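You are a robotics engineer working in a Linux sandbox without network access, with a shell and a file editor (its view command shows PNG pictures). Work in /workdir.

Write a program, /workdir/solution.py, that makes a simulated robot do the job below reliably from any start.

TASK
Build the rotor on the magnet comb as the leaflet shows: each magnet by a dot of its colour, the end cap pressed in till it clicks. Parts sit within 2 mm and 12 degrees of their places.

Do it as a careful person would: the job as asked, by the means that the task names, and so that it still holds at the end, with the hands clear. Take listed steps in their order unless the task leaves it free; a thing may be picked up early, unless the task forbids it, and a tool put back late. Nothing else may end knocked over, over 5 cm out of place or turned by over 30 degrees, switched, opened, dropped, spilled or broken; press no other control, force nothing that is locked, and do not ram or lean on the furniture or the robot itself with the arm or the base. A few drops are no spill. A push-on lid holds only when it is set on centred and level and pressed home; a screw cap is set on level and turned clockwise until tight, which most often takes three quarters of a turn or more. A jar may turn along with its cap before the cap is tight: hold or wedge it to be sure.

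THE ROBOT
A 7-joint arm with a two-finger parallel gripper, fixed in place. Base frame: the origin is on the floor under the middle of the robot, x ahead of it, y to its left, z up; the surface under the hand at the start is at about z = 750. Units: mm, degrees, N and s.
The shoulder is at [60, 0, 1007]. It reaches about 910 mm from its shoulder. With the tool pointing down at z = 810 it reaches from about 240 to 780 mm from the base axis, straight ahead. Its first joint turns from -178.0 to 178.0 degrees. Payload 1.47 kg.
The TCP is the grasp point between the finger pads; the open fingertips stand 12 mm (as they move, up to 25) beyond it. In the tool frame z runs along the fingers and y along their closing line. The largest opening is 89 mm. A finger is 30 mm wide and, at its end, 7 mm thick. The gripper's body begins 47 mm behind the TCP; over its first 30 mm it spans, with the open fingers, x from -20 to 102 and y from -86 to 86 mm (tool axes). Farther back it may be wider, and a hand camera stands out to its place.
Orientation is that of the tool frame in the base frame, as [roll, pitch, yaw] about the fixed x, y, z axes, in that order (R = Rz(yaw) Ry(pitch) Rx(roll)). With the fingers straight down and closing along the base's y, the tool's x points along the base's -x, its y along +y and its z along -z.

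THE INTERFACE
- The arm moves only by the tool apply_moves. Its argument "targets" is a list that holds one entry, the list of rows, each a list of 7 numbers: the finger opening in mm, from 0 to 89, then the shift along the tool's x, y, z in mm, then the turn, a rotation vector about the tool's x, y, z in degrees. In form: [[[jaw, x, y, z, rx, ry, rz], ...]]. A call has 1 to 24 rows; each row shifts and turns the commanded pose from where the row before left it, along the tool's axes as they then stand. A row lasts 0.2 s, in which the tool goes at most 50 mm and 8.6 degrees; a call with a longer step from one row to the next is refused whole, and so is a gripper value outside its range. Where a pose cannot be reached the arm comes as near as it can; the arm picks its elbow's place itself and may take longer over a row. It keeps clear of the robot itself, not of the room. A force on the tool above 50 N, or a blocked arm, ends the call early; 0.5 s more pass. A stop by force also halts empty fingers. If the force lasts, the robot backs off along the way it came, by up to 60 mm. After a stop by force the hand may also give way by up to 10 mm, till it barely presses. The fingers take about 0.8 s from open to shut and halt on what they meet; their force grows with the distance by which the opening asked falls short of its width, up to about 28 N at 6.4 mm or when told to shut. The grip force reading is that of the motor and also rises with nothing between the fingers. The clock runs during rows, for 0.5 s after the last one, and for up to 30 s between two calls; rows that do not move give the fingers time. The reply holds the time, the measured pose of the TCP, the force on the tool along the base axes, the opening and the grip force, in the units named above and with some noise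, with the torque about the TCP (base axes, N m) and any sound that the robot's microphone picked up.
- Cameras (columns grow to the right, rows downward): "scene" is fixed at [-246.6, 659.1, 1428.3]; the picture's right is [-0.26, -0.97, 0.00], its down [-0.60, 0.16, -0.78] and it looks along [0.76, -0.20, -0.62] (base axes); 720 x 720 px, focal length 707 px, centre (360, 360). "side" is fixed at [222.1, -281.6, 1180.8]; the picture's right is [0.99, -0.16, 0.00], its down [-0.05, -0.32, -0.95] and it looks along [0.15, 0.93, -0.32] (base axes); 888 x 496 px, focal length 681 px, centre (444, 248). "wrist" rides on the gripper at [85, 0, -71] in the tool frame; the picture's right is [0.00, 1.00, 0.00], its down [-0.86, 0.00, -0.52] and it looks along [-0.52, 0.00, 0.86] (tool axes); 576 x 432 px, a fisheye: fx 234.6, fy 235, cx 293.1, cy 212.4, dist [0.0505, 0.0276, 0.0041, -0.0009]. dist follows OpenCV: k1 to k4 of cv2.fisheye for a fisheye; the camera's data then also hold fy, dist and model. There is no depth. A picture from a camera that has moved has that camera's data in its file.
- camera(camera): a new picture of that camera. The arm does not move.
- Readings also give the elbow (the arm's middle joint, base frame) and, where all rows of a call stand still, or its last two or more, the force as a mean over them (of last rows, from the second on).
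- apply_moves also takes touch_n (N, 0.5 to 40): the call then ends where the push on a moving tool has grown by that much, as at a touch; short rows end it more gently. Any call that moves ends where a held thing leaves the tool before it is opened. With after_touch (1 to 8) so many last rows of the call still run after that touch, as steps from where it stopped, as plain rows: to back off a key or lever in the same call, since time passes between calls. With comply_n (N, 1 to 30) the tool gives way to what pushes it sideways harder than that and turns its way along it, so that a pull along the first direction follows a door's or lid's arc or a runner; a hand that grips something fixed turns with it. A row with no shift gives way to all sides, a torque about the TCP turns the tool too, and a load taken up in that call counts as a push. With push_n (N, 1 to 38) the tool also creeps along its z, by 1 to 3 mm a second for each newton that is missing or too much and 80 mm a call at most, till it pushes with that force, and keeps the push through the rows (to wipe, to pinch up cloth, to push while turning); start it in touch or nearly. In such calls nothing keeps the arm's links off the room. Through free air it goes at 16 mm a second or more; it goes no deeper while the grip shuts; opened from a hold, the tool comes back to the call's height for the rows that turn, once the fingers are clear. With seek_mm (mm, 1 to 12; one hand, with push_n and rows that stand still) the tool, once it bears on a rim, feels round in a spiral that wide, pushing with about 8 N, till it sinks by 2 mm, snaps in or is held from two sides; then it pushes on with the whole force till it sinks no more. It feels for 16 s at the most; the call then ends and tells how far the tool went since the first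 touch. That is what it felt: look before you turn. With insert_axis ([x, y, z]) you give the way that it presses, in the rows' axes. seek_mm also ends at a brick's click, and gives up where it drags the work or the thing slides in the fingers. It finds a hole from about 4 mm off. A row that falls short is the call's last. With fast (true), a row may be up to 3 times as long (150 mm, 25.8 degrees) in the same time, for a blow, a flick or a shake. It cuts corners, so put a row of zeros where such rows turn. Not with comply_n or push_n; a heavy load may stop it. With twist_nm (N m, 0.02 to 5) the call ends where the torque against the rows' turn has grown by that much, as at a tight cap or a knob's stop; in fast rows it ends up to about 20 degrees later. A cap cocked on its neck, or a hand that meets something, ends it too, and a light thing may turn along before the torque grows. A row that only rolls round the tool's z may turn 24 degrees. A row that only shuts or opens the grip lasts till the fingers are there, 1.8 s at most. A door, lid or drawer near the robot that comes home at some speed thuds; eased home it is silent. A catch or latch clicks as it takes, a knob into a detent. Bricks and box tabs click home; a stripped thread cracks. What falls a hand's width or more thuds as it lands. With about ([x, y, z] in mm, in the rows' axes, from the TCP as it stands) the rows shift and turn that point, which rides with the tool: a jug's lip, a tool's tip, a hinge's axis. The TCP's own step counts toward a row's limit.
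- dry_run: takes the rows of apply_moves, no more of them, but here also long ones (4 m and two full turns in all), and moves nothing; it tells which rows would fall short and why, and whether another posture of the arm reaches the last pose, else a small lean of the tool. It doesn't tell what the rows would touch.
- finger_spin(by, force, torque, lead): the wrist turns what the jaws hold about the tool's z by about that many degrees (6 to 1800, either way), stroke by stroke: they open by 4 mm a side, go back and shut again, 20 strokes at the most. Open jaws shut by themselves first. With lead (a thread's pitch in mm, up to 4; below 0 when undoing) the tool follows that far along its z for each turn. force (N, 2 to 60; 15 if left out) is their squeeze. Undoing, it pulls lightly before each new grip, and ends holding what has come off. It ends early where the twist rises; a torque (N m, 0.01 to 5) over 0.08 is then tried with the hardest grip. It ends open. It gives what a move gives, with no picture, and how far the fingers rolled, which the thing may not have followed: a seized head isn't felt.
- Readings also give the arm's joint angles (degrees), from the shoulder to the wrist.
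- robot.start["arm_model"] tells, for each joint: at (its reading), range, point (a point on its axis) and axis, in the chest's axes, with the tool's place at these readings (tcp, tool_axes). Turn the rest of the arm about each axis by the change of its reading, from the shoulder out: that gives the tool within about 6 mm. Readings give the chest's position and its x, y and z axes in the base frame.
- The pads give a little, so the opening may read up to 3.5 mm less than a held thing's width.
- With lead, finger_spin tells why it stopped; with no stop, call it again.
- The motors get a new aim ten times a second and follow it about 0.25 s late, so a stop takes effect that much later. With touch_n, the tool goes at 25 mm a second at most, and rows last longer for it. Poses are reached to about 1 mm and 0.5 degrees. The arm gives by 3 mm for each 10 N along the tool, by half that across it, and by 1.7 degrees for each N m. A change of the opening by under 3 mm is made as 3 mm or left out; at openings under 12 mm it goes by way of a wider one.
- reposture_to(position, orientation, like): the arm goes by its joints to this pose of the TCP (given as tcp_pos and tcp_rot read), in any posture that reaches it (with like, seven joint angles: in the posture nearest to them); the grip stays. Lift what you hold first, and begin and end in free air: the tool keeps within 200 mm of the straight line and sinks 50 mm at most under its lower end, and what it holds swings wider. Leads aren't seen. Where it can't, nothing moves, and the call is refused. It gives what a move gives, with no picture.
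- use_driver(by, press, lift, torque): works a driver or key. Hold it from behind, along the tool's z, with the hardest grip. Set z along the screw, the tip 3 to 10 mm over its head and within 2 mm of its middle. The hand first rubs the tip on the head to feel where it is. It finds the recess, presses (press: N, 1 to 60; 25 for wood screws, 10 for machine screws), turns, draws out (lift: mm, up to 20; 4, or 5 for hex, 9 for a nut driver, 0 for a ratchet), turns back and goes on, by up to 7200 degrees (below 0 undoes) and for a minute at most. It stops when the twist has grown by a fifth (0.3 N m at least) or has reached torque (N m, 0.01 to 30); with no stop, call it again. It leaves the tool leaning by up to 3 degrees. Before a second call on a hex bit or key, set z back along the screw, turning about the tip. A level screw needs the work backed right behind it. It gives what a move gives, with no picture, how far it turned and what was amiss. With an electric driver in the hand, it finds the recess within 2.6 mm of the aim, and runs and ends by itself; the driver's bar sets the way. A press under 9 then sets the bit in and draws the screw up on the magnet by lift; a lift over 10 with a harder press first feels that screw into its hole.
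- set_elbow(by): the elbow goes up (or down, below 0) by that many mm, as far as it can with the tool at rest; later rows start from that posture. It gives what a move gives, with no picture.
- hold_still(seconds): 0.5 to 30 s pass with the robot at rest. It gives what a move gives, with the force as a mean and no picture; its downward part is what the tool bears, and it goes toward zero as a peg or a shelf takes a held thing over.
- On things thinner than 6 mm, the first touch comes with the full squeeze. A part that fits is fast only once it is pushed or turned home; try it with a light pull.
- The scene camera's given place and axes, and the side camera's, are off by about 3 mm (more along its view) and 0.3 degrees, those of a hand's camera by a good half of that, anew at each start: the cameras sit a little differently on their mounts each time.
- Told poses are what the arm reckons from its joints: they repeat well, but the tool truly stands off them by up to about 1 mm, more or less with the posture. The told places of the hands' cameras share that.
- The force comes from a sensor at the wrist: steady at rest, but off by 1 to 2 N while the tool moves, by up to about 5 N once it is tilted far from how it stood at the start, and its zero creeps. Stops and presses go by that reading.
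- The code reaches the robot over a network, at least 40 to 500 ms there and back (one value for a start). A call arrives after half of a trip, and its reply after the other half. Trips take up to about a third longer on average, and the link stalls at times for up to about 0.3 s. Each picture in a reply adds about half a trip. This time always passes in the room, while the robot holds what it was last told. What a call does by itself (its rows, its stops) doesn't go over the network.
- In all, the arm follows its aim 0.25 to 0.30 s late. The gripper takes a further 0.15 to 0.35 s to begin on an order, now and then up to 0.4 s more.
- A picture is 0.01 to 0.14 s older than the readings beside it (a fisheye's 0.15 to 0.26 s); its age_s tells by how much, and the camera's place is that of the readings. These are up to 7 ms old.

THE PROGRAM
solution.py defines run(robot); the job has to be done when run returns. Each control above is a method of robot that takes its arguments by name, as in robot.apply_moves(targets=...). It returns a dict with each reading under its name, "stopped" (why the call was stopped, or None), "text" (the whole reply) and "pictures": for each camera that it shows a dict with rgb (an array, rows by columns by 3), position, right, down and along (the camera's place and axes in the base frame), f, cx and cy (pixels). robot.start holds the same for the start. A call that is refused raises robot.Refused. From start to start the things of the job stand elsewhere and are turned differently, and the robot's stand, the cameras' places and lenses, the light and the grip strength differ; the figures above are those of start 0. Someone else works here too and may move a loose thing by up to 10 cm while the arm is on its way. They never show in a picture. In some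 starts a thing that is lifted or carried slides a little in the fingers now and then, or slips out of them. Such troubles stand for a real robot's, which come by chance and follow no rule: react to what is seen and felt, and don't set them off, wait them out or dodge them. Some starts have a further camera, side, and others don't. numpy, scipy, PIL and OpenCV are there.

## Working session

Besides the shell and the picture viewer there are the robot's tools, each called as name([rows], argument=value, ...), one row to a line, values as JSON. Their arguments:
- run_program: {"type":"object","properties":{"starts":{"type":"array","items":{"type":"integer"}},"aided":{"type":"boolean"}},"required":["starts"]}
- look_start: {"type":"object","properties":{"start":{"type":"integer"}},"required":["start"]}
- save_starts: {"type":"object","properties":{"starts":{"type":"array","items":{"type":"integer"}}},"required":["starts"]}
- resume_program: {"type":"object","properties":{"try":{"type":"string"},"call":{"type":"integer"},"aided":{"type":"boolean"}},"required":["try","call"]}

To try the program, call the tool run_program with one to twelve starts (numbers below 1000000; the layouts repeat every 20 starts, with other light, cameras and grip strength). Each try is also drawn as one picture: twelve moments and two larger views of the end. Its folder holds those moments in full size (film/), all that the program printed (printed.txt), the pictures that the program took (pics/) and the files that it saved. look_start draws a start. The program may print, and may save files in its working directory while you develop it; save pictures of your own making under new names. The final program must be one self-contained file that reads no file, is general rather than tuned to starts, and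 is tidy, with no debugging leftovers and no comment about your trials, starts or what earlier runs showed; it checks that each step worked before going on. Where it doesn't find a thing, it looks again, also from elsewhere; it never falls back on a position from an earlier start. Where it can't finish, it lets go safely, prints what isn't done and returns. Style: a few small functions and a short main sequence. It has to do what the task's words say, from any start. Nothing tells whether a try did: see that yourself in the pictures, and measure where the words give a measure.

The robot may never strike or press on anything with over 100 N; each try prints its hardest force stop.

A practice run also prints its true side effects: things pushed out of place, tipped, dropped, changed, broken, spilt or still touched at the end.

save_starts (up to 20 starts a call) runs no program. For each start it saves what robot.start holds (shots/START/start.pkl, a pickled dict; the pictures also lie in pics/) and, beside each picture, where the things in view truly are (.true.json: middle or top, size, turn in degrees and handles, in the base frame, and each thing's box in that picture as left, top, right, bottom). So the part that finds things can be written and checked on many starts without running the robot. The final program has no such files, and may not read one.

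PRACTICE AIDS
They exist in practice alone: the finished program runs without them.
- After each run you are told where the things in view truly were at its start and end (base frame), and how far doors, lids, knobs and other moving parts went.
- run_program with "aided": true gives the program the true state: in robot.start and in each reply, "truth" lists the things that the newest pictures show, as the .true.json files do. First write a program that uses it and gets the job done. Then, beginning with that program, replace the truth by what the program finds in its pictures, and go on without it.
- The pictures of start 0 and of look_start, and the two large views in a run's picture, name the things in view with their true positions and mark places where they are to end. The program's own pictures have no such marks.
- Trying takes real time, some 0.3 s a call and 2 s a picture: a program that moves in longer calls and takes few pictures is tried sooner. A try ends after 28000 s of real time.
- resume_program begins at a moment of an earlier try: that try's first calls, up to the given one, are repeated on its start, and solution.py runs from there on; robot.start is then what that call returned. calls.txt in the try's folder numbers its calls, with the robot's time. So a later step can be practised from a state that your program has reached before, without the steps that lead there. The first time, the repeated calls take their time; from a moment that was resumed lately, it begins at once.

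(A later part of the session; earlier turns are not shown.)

View /workdir/v/a.png

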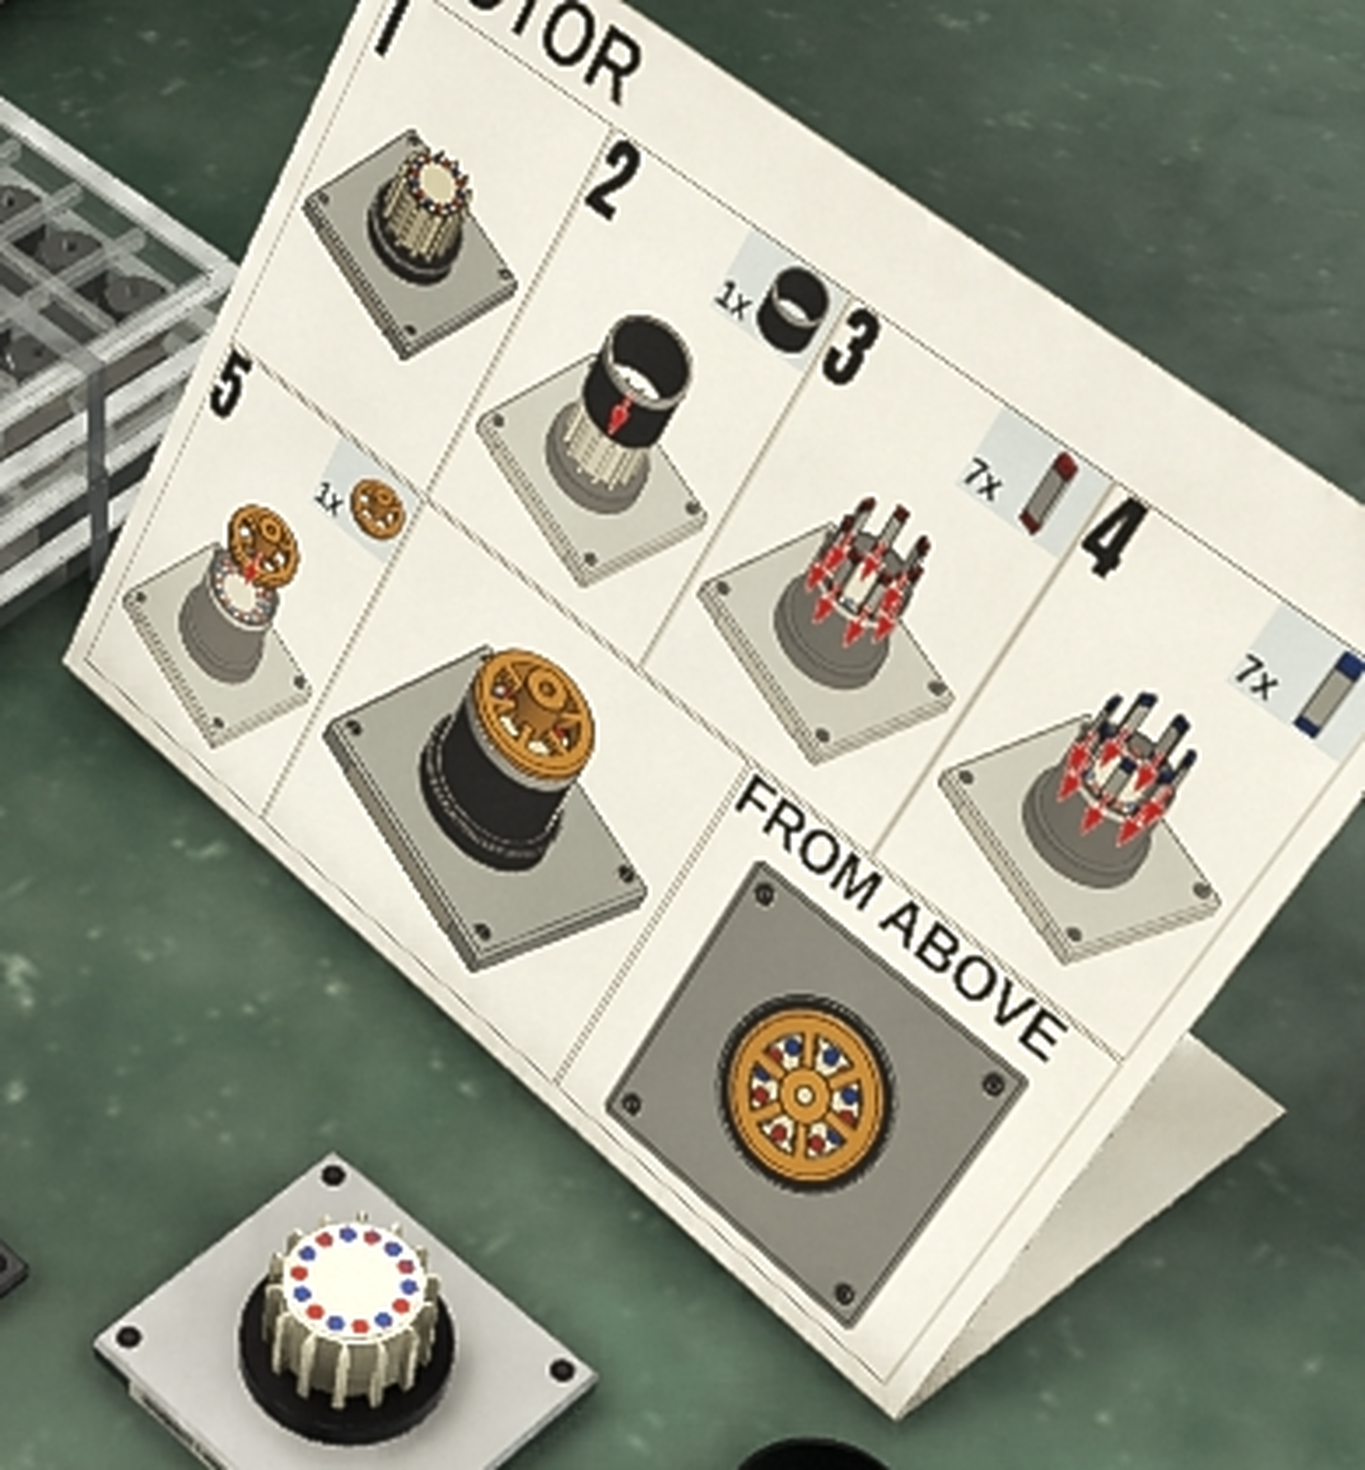

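View /workdir/v/b.png

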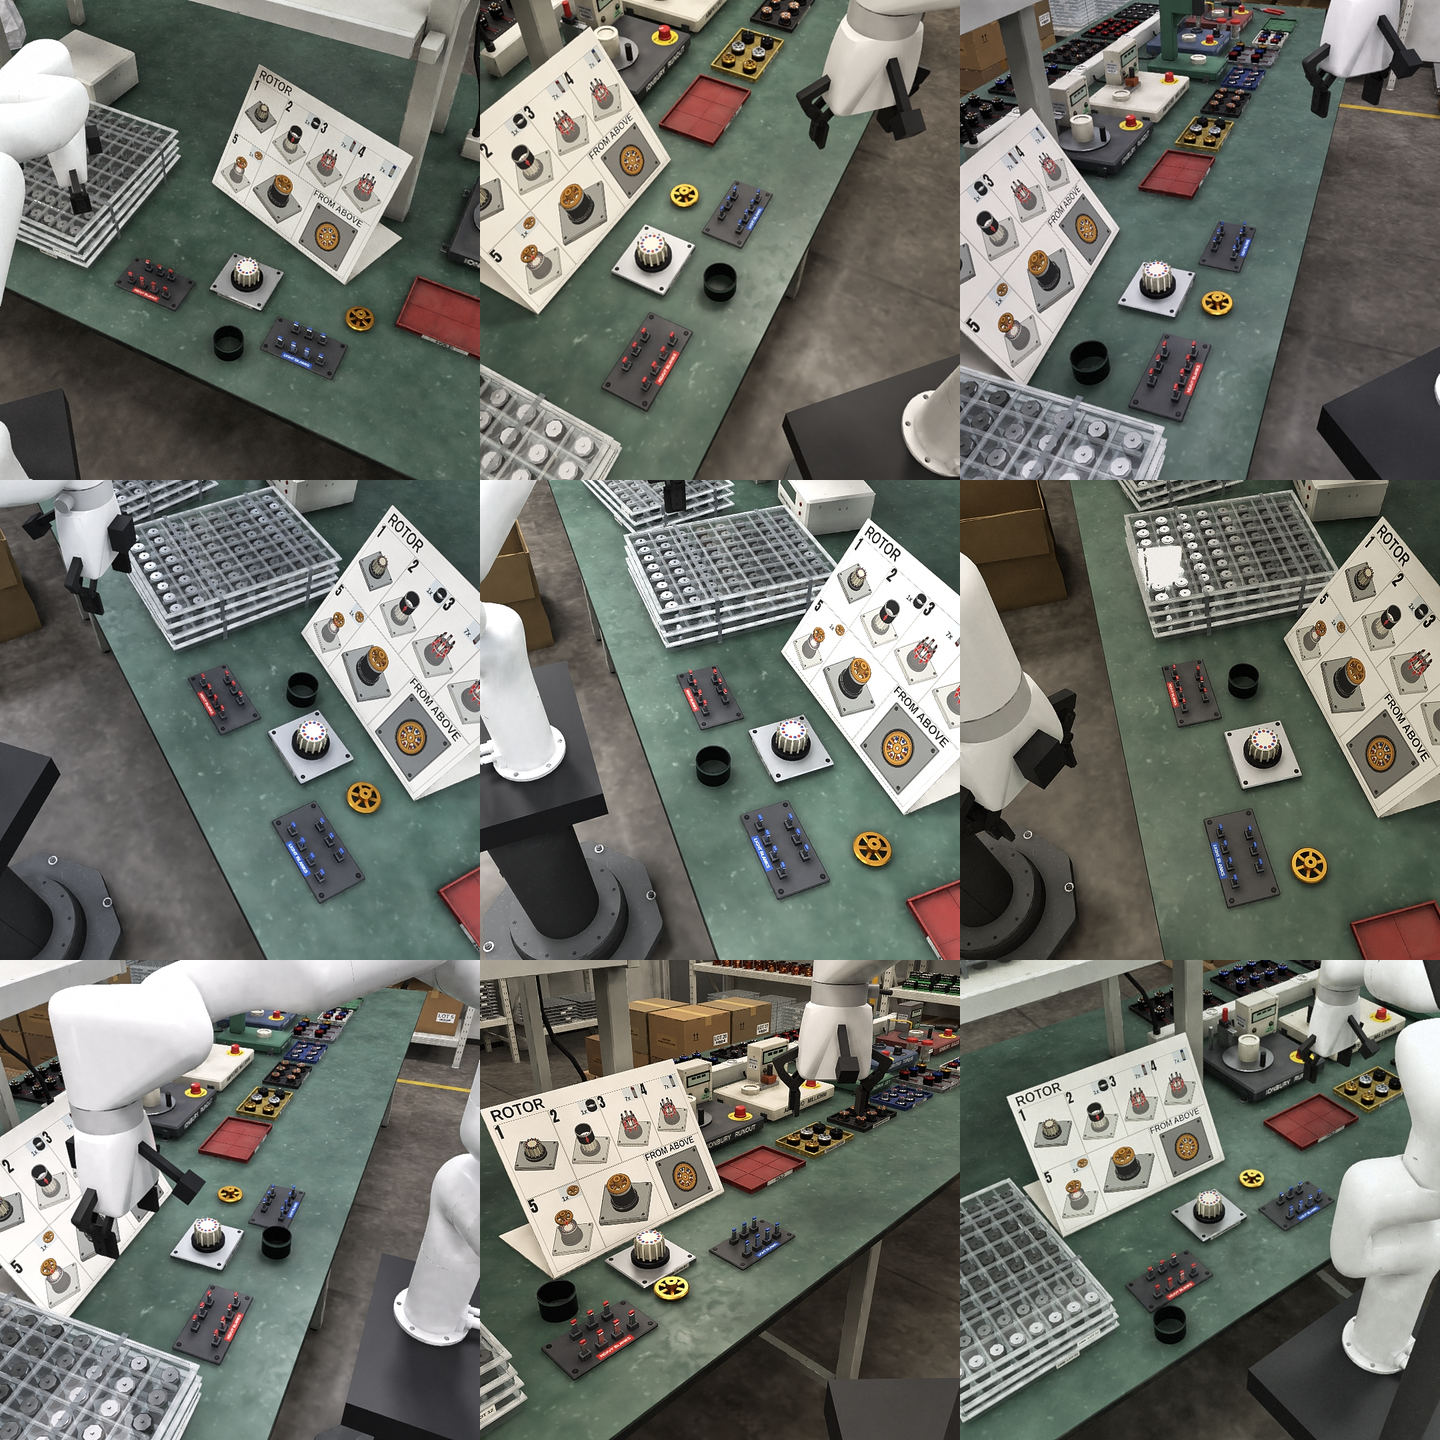

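look_start(start=3)

```text
time_s: 0.0
tcp_pos: [23.1, 508.0, 1093.0]
tcp_rot: [-180.0, 0.0, -179.9]
wrist_force: [0.0, 0.0, 0.0]
wrist_torque: [0.0, 0.0, 0.0]
opening: 88.8
gripper_force: 0.1
joint angles: [92.1, 6.5, 2.2, 88.5, -0.2, 85.0, -85.8]
elbow: [55.1, 84.9, 1292.0]
chest position: [0.1, -0.1, 1006.9]
chest axes: [[1.0, 0.0004, 0.0], [-0.0004, 1.0, 0.0], [0.0, 0.0, 1.0]]
pictures: runs/002_start3/pics/000_scene.png, runs/002_start3/pics/000_wrist.png, runs/002_start3/pics/000_side.png
```

```bash
cd /workdir; cat > lib.py <<'E'
import json,pickle,numpy as np,cv2
def load(s):
    return pickle.load(open(f'/workdir/shots/{s}/start.pkl','rb'))
def truth(s):
    th={}
    for c in ['scene','wrist','side']:
        try: t=json.load(open(f'/workdir/shots/{s}/pics/000_{c}.true.json'))
        except: continue
        for x in t['things']: th[(x['name'],tuple(x['centre']))]=x
    return list(th.values())
def proj(p,X):
    X=np.asarray(X,float)
    d=X-np.asarray(p['position'])
    x=d@np.asarray(p['right']);y=d@np.asarray(p['down']);z=d@np.asarray(p['along'])
    if p.get('model')=='fisheye':
        r=np.hypot(x,y)+1e-9;t=np.arctan2(r,z);k=p['dist']
        td=t*(1+k[0]*t**2+k[1]*t**4+k[2]*t**6+k[3]*t**8)
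        return np.stack([p['cx']+p['f']*td*x/r,p['cy']+p['fy']*td*y/r],-1)
    return np.stack([p['cx']+p['f']*x/z,p['cy']+p['f']*y/z],-1)
def ortho(p,c,z,half,res):
    g=np.arange(-half,half+1e-6,res)
    X=np.stack(np.broadcast_arrays(c[0]+g[None,:],c[1]-g[:,None],z),-1)
    uv=proj(p,X).astype(np.float32)
    return cv2.remap(p['rgb'],uv[...,0],uv[...,1],cv2.INTER_CUBIC)
def save(n,im): cv2.imwrite('/workdir/v/'+n+'.png',im[...,::-1])
def tile(L,n):
    L=list(L)
    while len(L)%n: L.append(np.zeros_like(L[0]))
    return np.vstack([np.hstack(L[i:i+n]) for i in range(0,len(L),n)])
E
python3 -c "
from lib import *
L=[]
for s in range(20):
    st=load(s);T=truth(s)
    r=np.mean([t['centre'] for t in T if 'red' in t['name']],0);b=np.mean([t['centre'] for t in T if 'blue' in t['name']],0)
    u=(b-r)[:2];u/=np.linalg.norm(u);v=np.array([-u[1],u[0]])
    c=(r+b)[:2]/2+v*60
    L.append(ortho(st['pictures']['scene'],c,800,70,0.5))
    print(s,{k:(p['rgb'].shape,round(p['f']),p.get('model')) for k,p in st['pictures'].items()}, st['pictures']['wrist']['position']-st['tcp_pos'])
save('a',tile(L,5))
"
```

```text
0 {'scene': ((720, 720, 3), 707, None), 'wrist': ((432, 576, 3), 235, 'fisheye'), 'side': ((496, 888, 3), 681, None)} [-85.2   0.2  69.8]
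1 {'scene': ((720, 720, 3), 769, None), 'wrist': ((432, 576, 3), 235, 'fisheye'), 'side': ((496, 888, 3), 681, None)} [-85.1  -0.5  69.7]
2 {'scene': ((720, 720, 3), 753, None), 'wrist': ((432, 576, 3), 235, 'fisheye'), 'side': ((496, 888, 3), 681, None)} [-85.3   0.4  70. ]
3 {'scene': ((720, 720, 3), 876, None), 'wrist': ((432, 576, 3), 235, 'fisheye'), 'side': ((496, 888, 3), 681, None)} [-85.2  -0.7  70.1]
4 {'scene': ((720, 720, 3), 989, None), 'wrist': ((432, 576, 3), 235, 'fisheye'), 'side': ((496, 888, 3), 681, None)} [-85.2  -0.2  69.9]
5 {'scene': ((720, 720, 3), 777, None), 'wrist': ((432, 576, 3), 235, 'fisheye'), 'side': ((496, 888, 3), 681, None)} [-84.7  -0.2  70.3]
6 {'scene': ((720, 720, 3), 989, None), 'wrist': ((432, 576, 3), 235, 'fisheye'), 'side': ((496, 888, 3), 669, None)} [-85.5  -0.2  69.9]
7 {'scene': ((720, 720, 3), 739, None), 'wrist': ((432, 576, 3), 235, 'fisheye'), 'side': ((496, 888, 3), 677, None)} [-84.9   0.   70. ]
8 {'scene': ((720, 720, 3), 989, None), 'wrist': ((432, 576, 3), 235, 'fisheye'), 'side': ((496, 888, 3), 681, None)} [-85.1  -0.2  69.7]
9 {'scene': ((720, 720, 3), 794, None), 'wrist': ((432, 576, 3), 235, 'fisheye'), 'side': ((496, 888, 3), 662, None)} [-85.    0.2  70. ]
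10 {'scene': ((720, 720, 3), 758, None), 'wrist': ((432, 576, 3), 235, 'fisheye'), 'side': ((496, 888, 3), 660, None)} [-84.9  -0.5  70.1]
11 {'scene': ((720, 720, 3), 795, None), 'wrist': ((432, 576, 3), 235, 'fisheye'), 'side': ((496, 888, 3), 681, None)} [-84.9   0.1  69.8]
12 {'scene': ((720, 720, 3), 805, None), 'wrist': ((432, 576, 3), 235, 'fisheye'), 'side': ((496, 888, 3), 681, None)} [-85.2   0.3  70.2]
13 {'scene': ((720, 720, 3), 861, None), 'wrist': ((432, 576, 3), 235, 'fisheye'), 'side': ((496, 888, 3), 681, None)} [-85.   -0.4  70.2]
14 {'scene': ((720, 720, 3), 821, None), 'wrist': ((432, 576, 3), 235, 'fisheye'), 'side': ((496, 888, 3), 681, None)} [-85.3   0.3  70.1]
15 {'scene': ((720, 720, 3), 724, None), 'wrist': ((432, 576, 3), 235, 'fisheye'), 'side': ((496, 888, 3), 681, None)} [-84.8  -0.4  69.9]
16 {'scene': ((720, 720, 3), 734, None), 'wrist': ((432, 576, 3), 235, 'fisheye'), 'side': ((496, 888, 3), 681, None)} [-84.8  -0.1  70. ]
17 {'scene': ((720, 720, 3), 831, None), 'wrist': ((432, 576, 3), 235, 'fisheye'), 'side': ((496, 888, 3), 681, None)} [-85.    0.2  70.4]
18 {'scene': ((720, 720, 3), 989, None), 'wrist': ((432, 576, 3), 235, 'fisheye'), 'side': ((496, 888, 3), 681, None)} [-85.3   0.4  70.1]
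19 {'scene': ((720, 720, 3), 750, None), 'wrist': ((432, 576, 3), 235, 'fisheye'), 'side': ((496, 888, 3), 681, None)} [-85.1  -0.2  69.9]
```

View /workdir/v/a.png

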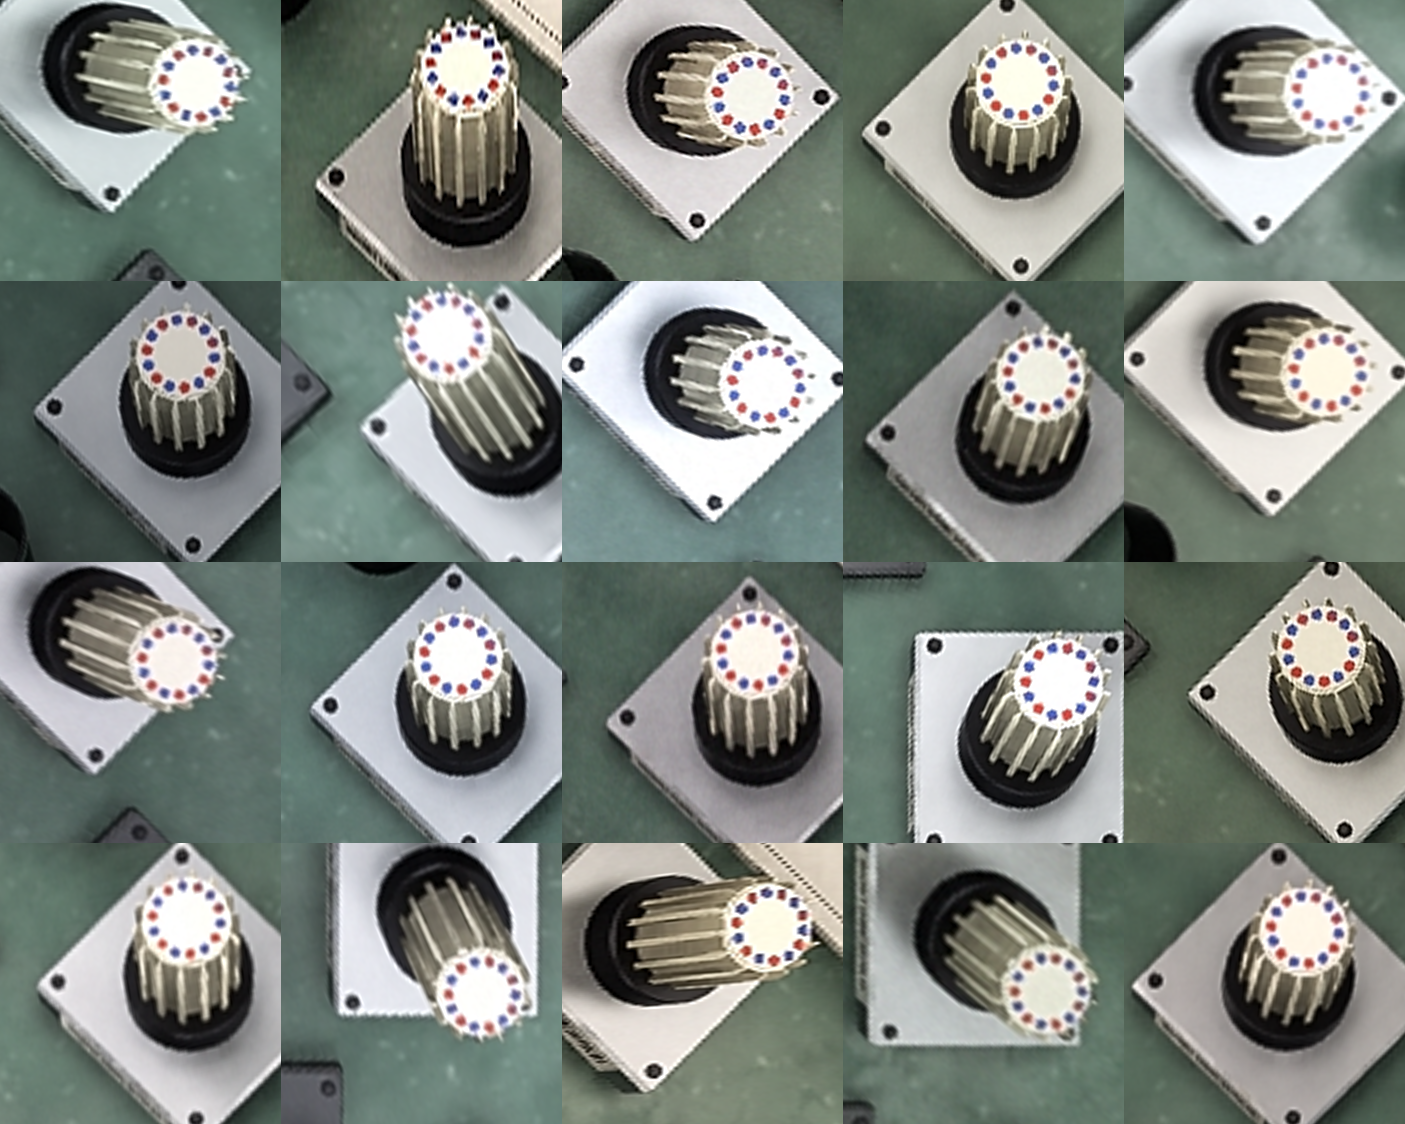

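```bash
cd /workdir; cat > solution.py <<'E'
import numpy as np, pickle
from scipy.spatial.transform import Rotation as Rot

def rot(r): return Rot.from_euler('xyz', r['tcp_rot'], degrees=True)
def down(yaw, tilt=0):
    return Rot.from_euler('z', yaw, degrees=True)*Rot.from_euler('y', 180, degrees=True)*Rot.from_euler('y', tilt, degrees=True)
class Arm:
    def __init__(s, robot):
        s.robot=robot; s.r=robot.start; s.jaw=89; s.log=[]
        s.p=np.array(s.r['tcp_pos']); s.R=rot(s.r)
    def go(s,p,R=None,jaw=None,step=40,still=2,**kw):
        if jaw is not None: s.jaw=jaw
        R=s.R if R is None else R
        p=np.array(p,float)
        w=(s.R.inv()*R).as_rotvec(degrees=True)
        n=int(max(1,np.ceil(np.linalg.norm(p-s.p)/step),np.ceil(np.linalg.norm(w)/8)))
        rows=[];Rc=s.R
        for i in range(n):
            rows.append([s.jaw,*Rc.inv().apply((p-s.p)/n),*(w/n)]); Rc=Rc*Rot.from_rotvec(w/n,degrees=True)
        rows+=[[s.jaw,0,0,0,0,0,0]]*still
        rows=[[float(x) for x in r] for r in rows]
        for i in range(0,len(rows),24):
            s.r=s.robot.apply_moves(targets=[rows[i:i+24]],**kw)
        s.p=p;s.R=R
        print('go',p.round(1),'err',(np.array(s.r['tcp_pos'])-p).round(2),(rot(s.r)*R.inv()).as_rotvec(degrees=True).round(2),s.r['stopped'],s.r['time_s'],list(s.r.get('pictures',{})),s.r['joint angles'],s.r['opening'])
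        return s.r
    def shot(s,name,cam='wrist'):
        r=s.robot.camera(camera=cam); s.log.append((name,r)); return r

def run(robot):
    a=Arm(robot)
    T=robot.start['truth']
    print(type(T)); 
    T=T if isinstance(T,list) else T['things']
    red=np.array([167,465.]);blue=np.array([408,224.])
    u=(blue-red)/np.linalg.norm(blue-red);v=np.array([-u[1],u[0]])
    c=(red+blue)/2+v*75
    a.go([*c,1000],down(45)); r=a.shot('high'); print(r['text'])
    a.go([*c,900]); a.shot('c900')
    a.go([*c,860]); a.shot('c860')
    a.go([*(c+v*20),860]); a.shot('c860b')
    a.go([*(c+v*50),870]); a.shot('c870c')
    a.go([*c,860],jaw=0,still=6); a.shot('closed');a.shot('closed_side','side')
    a.go([*c,860],jaw=20,still=6); a.shot('j20')
    a.go([*c,860],down(90),jaw=89); a.shot('y90')
    a.go([*c,860],down(0)); a.shot('y0')
    a.go([*red,860],down(45)); a.shot('red')
    a.go([*red,830]); a.shot('red2')
    a.go([280,305,870]);a.go([280,305,820]); a.shot('cap')
    a.go([280,305,880]);a.go([*blue,860]); a.shot('blue')
    a.go([493,342,860]);a.shot('ring');a.go([493,342,830]);a.shot('ring2')
    a.go([493,342,900]);a.go([*c,950]);print(a.r['text'])
    pickle.dump(a.log,open('log.pkl','wb'))
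E
```

```text
(no output)
```

run_program(starts=[3], aided=true)

```text
start 3: the program ran to its end; ended at 45 s after 35 calls; force stops 0; side effects: none; picture: runs/003_start3/film.png
truly, at the start (base frame, mm): steel rotor ring middle [493.0, 342.0, 769.0], turned 25.0 degrees; red magnet blank middle [124.0, 481.0, 772.0], turned -45.0 degrees; red magnet blank middle [144.0, 461.0, 772.0], turned -45.0 degrees; red magnet blank middle [164.0, 441.0, 772.0], turned -45.0 degrees; red magnet blank middle [184.0, 422.0, 772.0], turned -45.0 degrees; red magnet blank middle [165.0, 502.0, 772.0], turned -45.0 degrees; red magnet blank middle [185.0, 482.0, 772.0], turned -45.0 degrees; red magnet blank middle [205.0, 463.0, 772.0], turned -45.0 degrees; blue magnet blank middle [365.0, 241.0, 772.0], turned -45.0 degrees; blue magnet blank middle [385.0, 221.0, 772.0], turned -45.0 degrees; blue magnet blank middle [404.0, 201.0, 772.0], turned -45.0 degrees; blue magnet blank middle [424.0, 181.0, 772.0], turned -45.0 degrees; blue magnet blank middle [406.0, 262.0, 772.0], turned -45.0 degrees; blue magnet blank middle [426.0, 242.0, 772.0], turned -45.0 degrees; blue magnet blank middle [445.0, 222.0, 772.0], turned -45.0 degrees; spoked end cap middle [280.0, 305.0, 761.0], turned -162.0 degrees
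truly, at the end (base frame, mm): steel rotor ring middle [515.0, 249.0, 769.0], turned 25.0 degrees; red magnet blank middle [124.0, 481.0, 772.0], turned -45.0 degrees; red magnet blank middle [144.0, 461.0, 772.0], turned -45.0 degrees; red magnet blank middle [164.0, 441.0, 772.0], turned -45.0 degrees; red magnet blank middle [184.0, 422.0, 772.0], turned -45.0 degrees; red magnet blank middle [165.0, 502.0, 772.0], turned -45.0 degrees; red magnet blank middle [185.0, 482.0, 772.0], turned -45.0 degrees; red magnet blank middle [205.0, 463.0, 772.0], turned -45.0 degrees; blue magnet blank middle [365.0, 241.0, 772.0], turned -45.0 degrees; blue magnet blank middle [385.0, 221.0, 772.0], turned -45.0 degrees; blue magnet blank middle [404.0, 201.0, 772.0], turned -45.0 degrees; blue magnet blank middle [424.0, 181.0, 772.0], turned -45.0 degrees; blue magnet blank middle [406.0, 262.0, 772.0], turned -45.0 degrees; blue magnet blank middle [426.0, 242.0, 772.0], turned -45.0 degrees; blue magnet blank middle [445.0, 222.0, 772.0], turned -45.0 degrees; spoked end cap middle [280.0, 305.0, 761.0], turned -162.0 degrees
47.3, -173.2] 88.8
go [354.7 411.7 860. ] err [ 0.12 -0.18 -0.1 ] [-0.14  0.   -0.2 ] None 8.7 [] [70.1, 15.1, -16.4, 117.3, 5.5, 48.5, -174.3] 88.8
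go [375.9 432.9 870. ] err [ 0.11 -0.09  0.5 ] [-0.14  0.   -0.2 ] None 10.5 [] [68.5, 19.3, -15.9, 109.4, 6.4, 52.3, -175.4] 88.8
go [340.5 397.5 860. ] err [ 0.27 -0.23  0.2 ] [ 0.28 -0.14  0.1 ] None 13.2 [] [69.7, 11.2, -15.4, 122.4, 4.1, 46.6, -173.3] 0.0
go [340.5 397.5 860. ] err [ 0.27 -0.33  0.2 ] [ 0.28 -0.14  0.1 ] None 16.7 [] [69.7, 11.2, -15.4, 122.4, 4.1, 46.6, -173.3] 20.0
go [340.5 397.5 860. ] err [0.67 0.07 0.5 ] [ 0.1 -0.  -0.2] None 19.7 [] [-17.2, 55.5, 87.3, 117.4, -59.6, 72.7, -175.2] 88.8
go [340.5 397.5 860. ] err [ 0.47 -0.33  0.2 ] [ 0.2 -0.1  0. ] None 23.8 [] [-15.1, 39.6, 78.5, 119.2, -45.7, 60.7, -93.3] 88.8
go [167. 465. 860.] err [ 0.  -0.3  1.2] [-0.07 -0.21  0.1 ] None 26.6 [] [4.1, 44.3, 83.1, 120.5, -50.5, 64.3, -112.8] 88.8
go [167. 465. 830.] err [-0.1 -0.1  0.5] [-0.14 -0.14  0.  ] None 28.3 [] [6.5, 46.8, 79.1, 121.4, -54.5, 61.8, -110.7] 88.8
go [280. 305. 870.] err [ 0.4 -0.1  0.5] [-0.14 -0.14  0.  ] None 30.9 [] [-42.7, 49.7, 103.5, 140.2, -53.5, 67.6, -130.1] 88.8
go [280. 305. 820.] err [0.2 0.1 0.2] [-0.14 -0.14  0.  ] None 32.4 [] [-37.8, 49.6, 93.5, 142.2, -60.5, 61.2, -127.1] 88.8
go [280. 305. 880.] err [0.4 0.3 0.1] [-0.14 -0.14  0.  ] None 34.4 [] [-43.0, 50.4, 105.1, 139.5, -52.8, 69.4, -130.1] 88.8
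go [408. 224. 860.] err [ 0.3 -0.1  0. ] [-0.  0.  0.] None 36.4 [] [-53.6, 55.6, 96.5, 132.6, -59.8, 71.7, -149.0] 88.8
go [493. 342. 860.] err [ 0.4  0.1 -0.2] [-0.07 -0.07 -0.  ] None 38.8 [] [-20.5, 57.1, 79.3, 101.8, -58.8, 74.8, -151.2] 88.8
go [493. 342. 830.] err [0.1 0.4 0.4] [-0.07 -0.07 -0.  ] None 40.5 [] [-19.9, 59.7, 77.2, 102.9, -62.0, 72.7, -149.9] 88.8
go [493. 342. 900.] err [0.1 0.4 0.5] [-0.  0.  0.] None 42.4 [] [-21.2, 55.5, 83.4, 99.3, -56.4, 79.4, -152.2] 88.8
go [340.5 397.5 950. ] err [ 0.37 -0.03  0.6 ] [-0.07 -0.07  0.1 ] None 44.6 [] [-20.0, 47.4, 95.3, 111.2, -48.2, 79.6, -135.8] 88.8
time_s: 44.6
tcp_pos: [340.9, 397.5, 950.6]
tcp_rot: [-179.9, 0.0, -134.9]
wrist_force: [0.0, 0.1, 0.0]
mean force: [-0.49, 0.04, -0.05]
wrist_torque: [-0.03, 0.01, 0.01]
opening: 88.8
gripper_force: 0.1
joint angles: [-20.0, 47.4, 95.3, 111.2, -48.2, 79.6, -135.8]
elbow: [276.9, -24.1, 1209.0]
joints allow a turn about the tool's z of: [340.0, -50.0]
chest position: [0.1, -0.1, 1006.9]
chest axes: [[1.0, 0.0, 0.0], [0.0, 1.0, 0.0], [0.0, 0.0, 1.0]]
```

```bash
cd /workdir; ls runs/003_start3 runs/003_start3/pics | head -60; head -8 runs/003_start3/printed.txt; python3 -c "
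from lib import *
L=pickle.load(open('runs/003_start3/log.pkl','rb'))
W=[r['pictures']['wrist']['rgb'] for n,r in L if 'wrist' in r['pictures']]
print([n for n,r in L])
save('a',tile(W[:9],3)); save('b',tile(W[9:],3))
"
```

```text
runs/003_start3:
calls.txt
film
film.png
log.pkl
pics
printed.txt
solution.py

runs/003_start3/pics:
000_scene.json
000_scene.png
000_side.json
000_side.png
000_wrist.json
000_wrist.png
002_wrist.json
002_wrist.png
005_wrist.json
005_wrist.png
007_wrist.json
007_wrist.png
009_wrist.json
009_wrist.png
012_wrist.json
012_wrist.png
014_wrist.json
014_wrist.png
015_side.json
015_side.png
018_wrist.json
018_wrist.png
020_wrist.json
020_wrist.png
023_wrist.json
023_wrist.png
025_wrist.json
025_wrist.png
027_wrist.json
027_wrist.png
031_wrist.json
031_wrist.png
035_wrist.json
035_wrist.png
037_wrist.json
037_wrist.png
039_wrist.json
039_wrist.png
<class 'list'>
go [ 340.5  397.5 1000. ] err [ 0.37 -0.23  0.1 ] [-0.14  0.   -0.2 ] None 2.9 [] [68.1, 2.3, -13.5, 108.8, 0.5, 69.1, -170.4] 88.8
taken
go [340.5 397.5 900. ] err [ 0.47 -0.03  0.4 ] [-0.14  0.   -0.2 ] None 5.3 [] [66.5, 7.7, -12.1, 119.2, 1.9, 53.4, -171.4] 88.8
go [340.5 397.5 860. ] err [-0.13 -0.03  0.7 ] [-0.14  0.   -0.2 ] None 7.0 [] [71.1, 11.6, -16.8, 121.9, 4.4, 47.3, -173.2] 88.8
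go [354.7 411.7 860. ] err [ 0.12 -0.18 -0.1 ] [-0.14  0.   -0.2 ] None 8.7 [] [70.1, 15.1, -16.4, 117.3, 5.5, 48.5, -174.3] 88.8
go [375.9 432.9 870. ] err [ 0.11 -0.09  0.5 ] [-0.14  0.   -0.2 ] None 10.5 [] [68.5, 19.3, -15.9, 109.4, 6.4, 52.3, -175.4] 88.8
go [340.5 397.5 860. ] err [ 0.27 -0.23  0.2 ] [ 0.28 -0.14  0.1 ] None 13.2 [] [69.7, 11.2, -15.4, 122.4, 4.1, 46.6, -173.3] 0.0
['high', 'c900', 'c860', 'c860b', 'c870c', 'closed', 'closed_side', 'j20', 'y90', 'y0', 'red', 'red2', 'cap', 'blue', 'ring', 'ring2']
```

View /workdir/v/a.png

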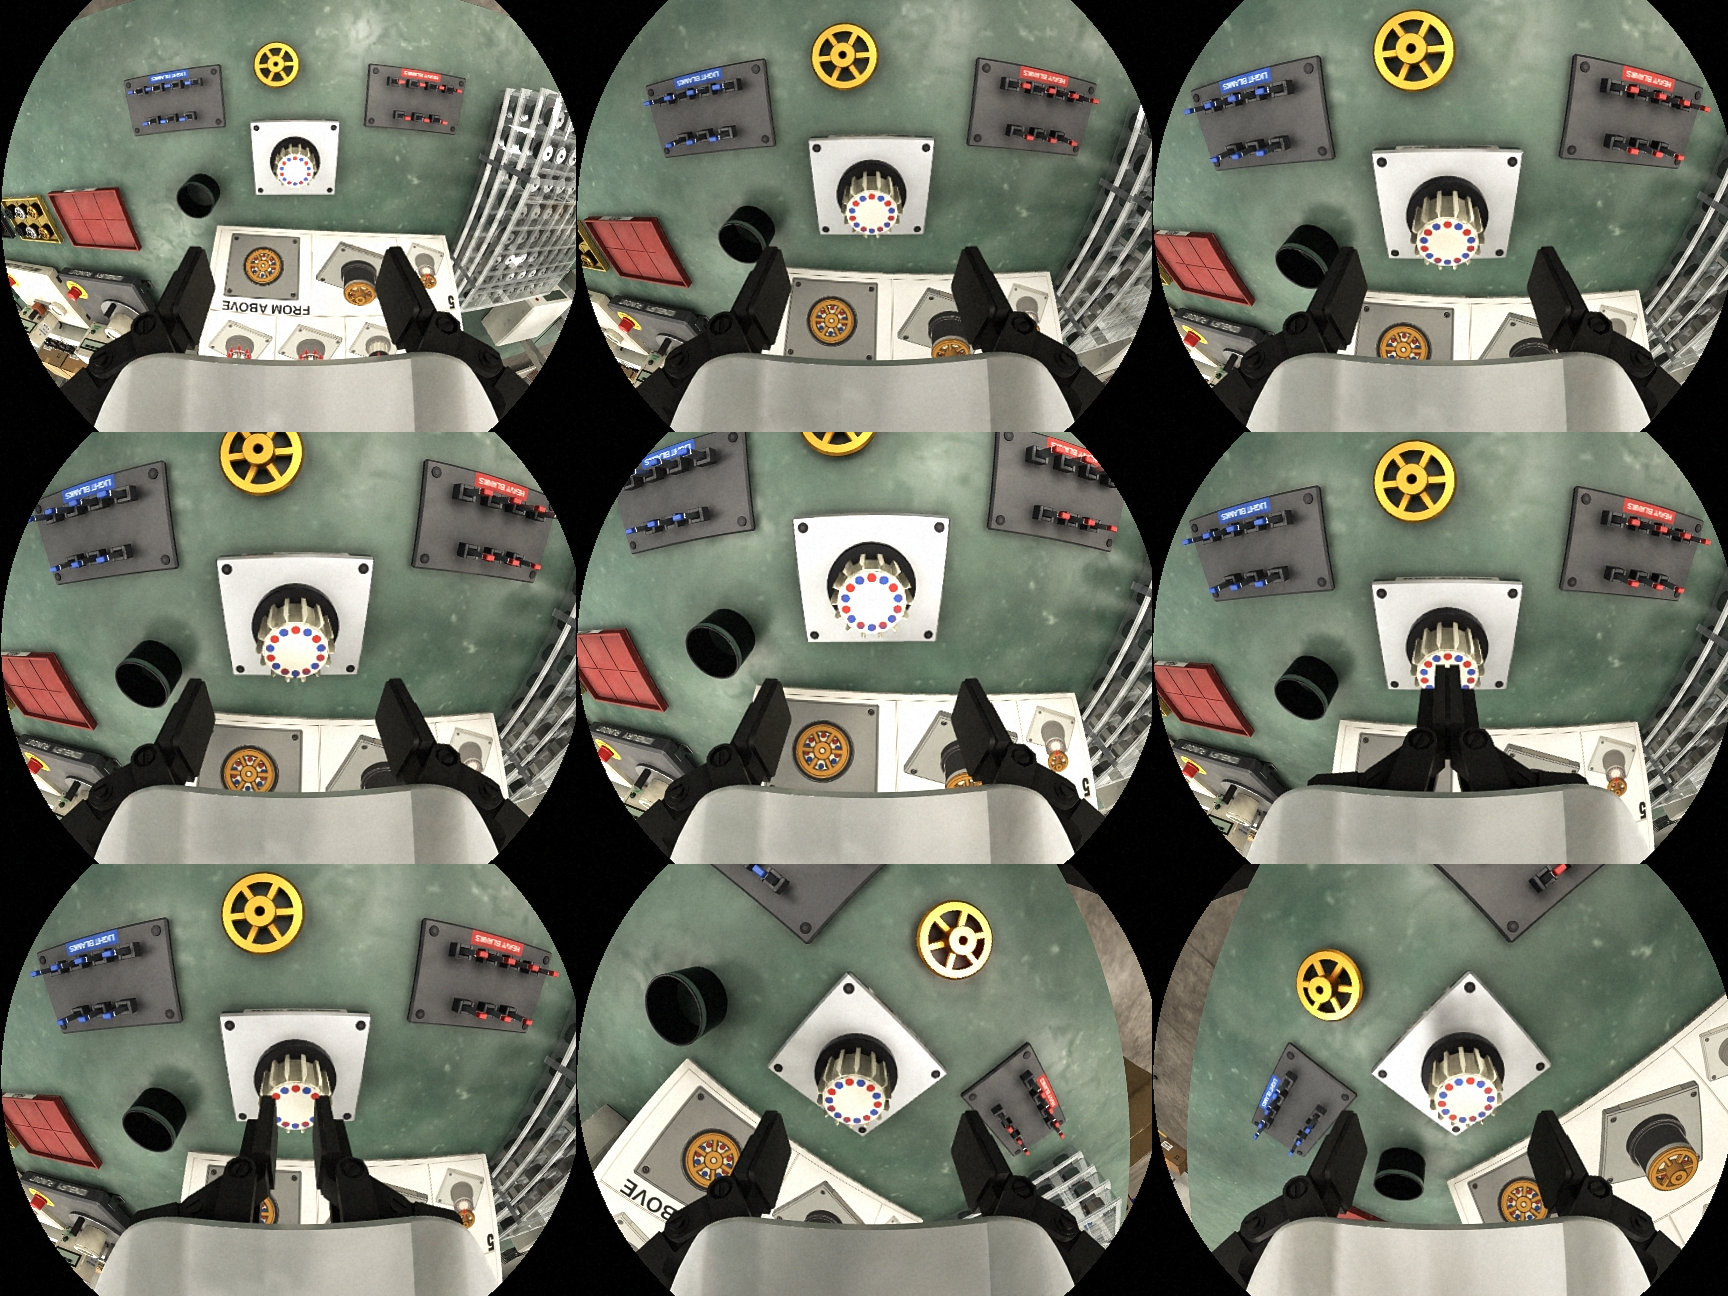

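View /workdir/v/b.png

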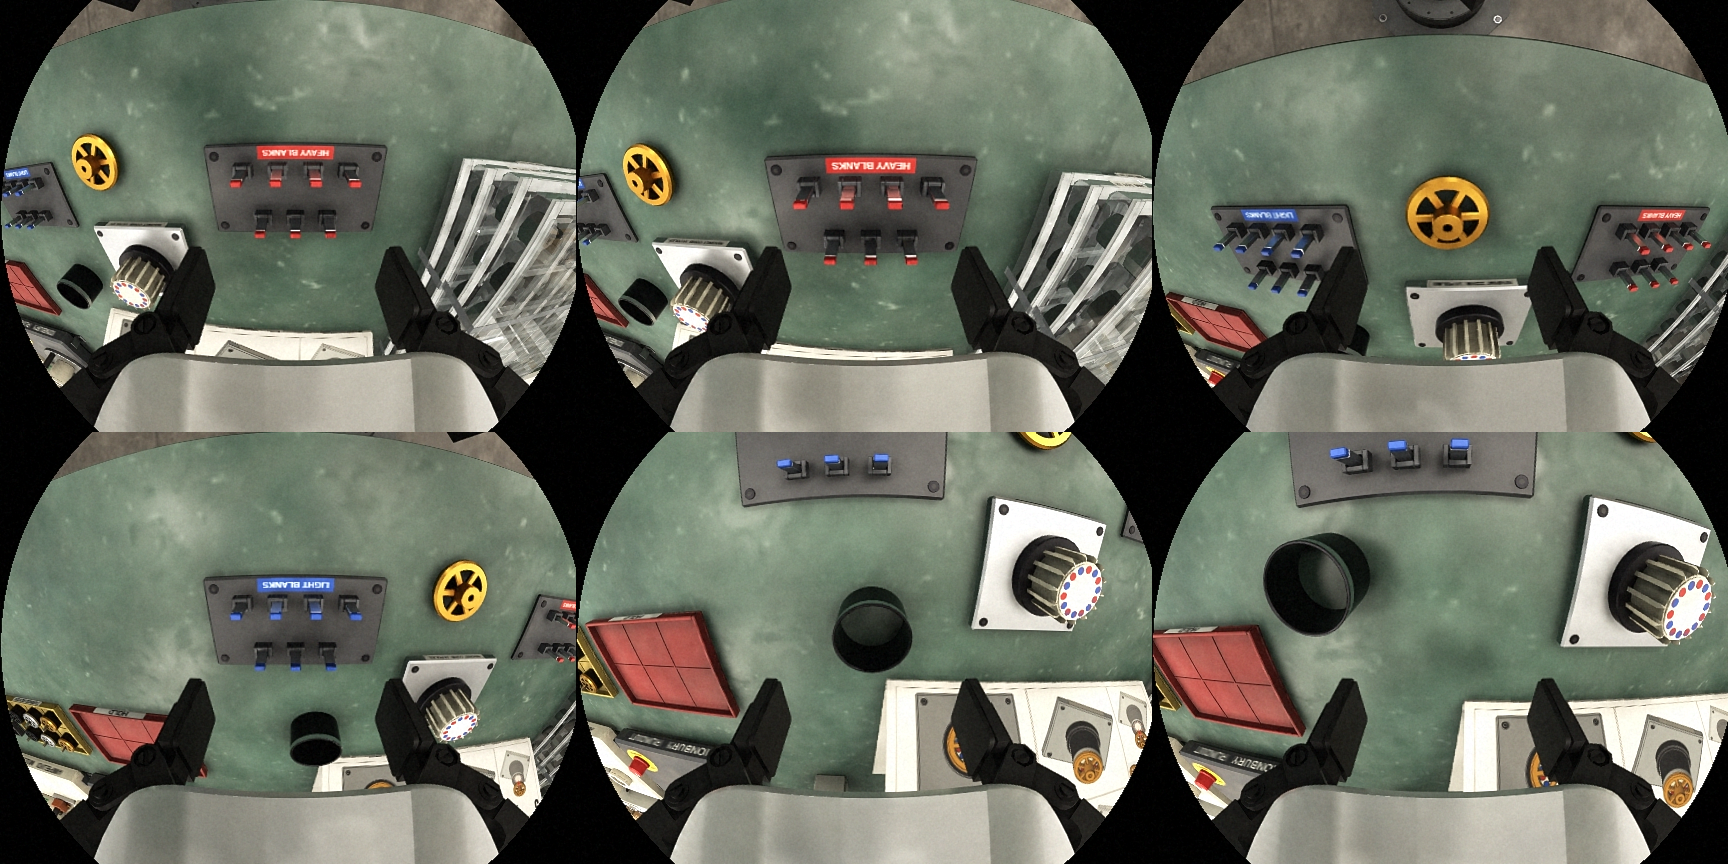

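View /workdir/runs/003_start3/film.png

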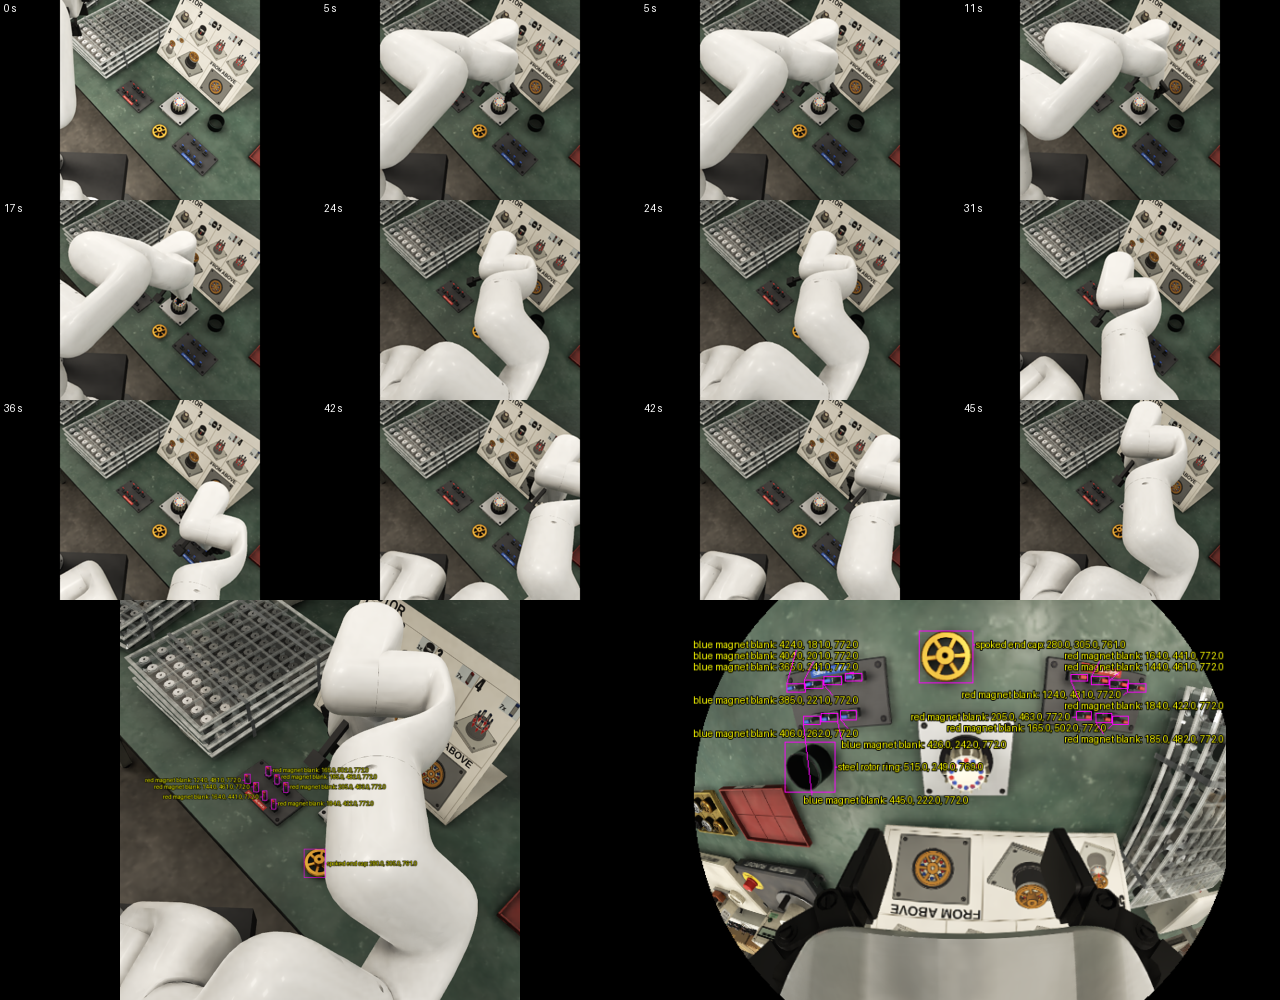

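```bash
cd /workdir; cat > ba1.py <<'E'
from lib import *
from scipy.optimize import least_squares
from scipy.spatial.transform import Rotation as Rot
L=pickle.load(open('runs/003_start3/log.pkl','rb'))
D={n:r for n,r in L}
for n in ['high','c860','y90','y0']:
    r=D[n];p=r['pictures']['wrist'];R=Rot.from_euler('xyz',r['tcp_rot'],degrees=True)
    print(n,R.inv().apply(p['position']-r['tcp_pos']).round(2),R.inv().apply(p['along']).round(4),R.inv().apply(p['right']).round(4),p['position'],r['tcp_pos'],r['tcp_rot'])
print(D['c860'].keys())
print([t for t in D['c860']['truth'] if 'magnet' not in t['name']])
save('a',tile([ortho(D[n]['pictures']['wrist'],[344,401],806,45,0.2) for n in ['high','c900','c860','c860b','c870c','y90','y0','ring2']],4))
p=D['closed_side']['pictures']['side'];uv=proj(p,[344,401,810]).astype(int);print(uv)
c=[cv2.resize(p['rgb'][max(0,uv[1]-80):uv[1]+80,uv[0]-80:uv[0]+80],(640,640),interpolation=cv2.INTER_CUBIC)]
im=D['closed']['pictures']['wrist']['rgb'][170:330,213:373];c.append(cv2.resize((255*(im/255.)**.5).astype(np.uint8),(640,640),interpolation=cv2.INTER_CUBIC))
im=D['cap']['pictures']['wrist']['rgb'][160:260,245:345];c.append(cv2.resize(im,(640,640),interpolation=cv2.INTER_CUBIC))
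im=D['red2']['pictures']['wrist']['rgb'][130:290,213:373];c.append(cv2.resize((255*(im/255.)**.7).astype(np.uint8),(640,640),interpolation=cv2.INTER_CUBIC))
im=D['ring2']['pictures']['wrist']['rgb'][85:225,95:235];c.append(cv2.resize((255*(im/255.)**.6).astype(np.uint8),(640,640),interpolation=cv2.INTER_CUBIC))
im=D['ring2']['pictures']['wrist']['rgb'][90:230,436:576];c.append(cv2.resize(im,(640,640),interpolation=cv2.INTER_CUBIC))
save('b',tile(c,3))
E
python3 ba1.py
```

```text
Traceback (most recent call last):
  File "/workdir/ba1.py", line 7, in <module>
    r=D[n];p=r['pictures']['wrist'];R=Rot.from_euler('xyz',r['tcp_rot'],degrees=True)
                                                           ~^^^^^^^^^^^
KeyError: 'tcp_rot'
```

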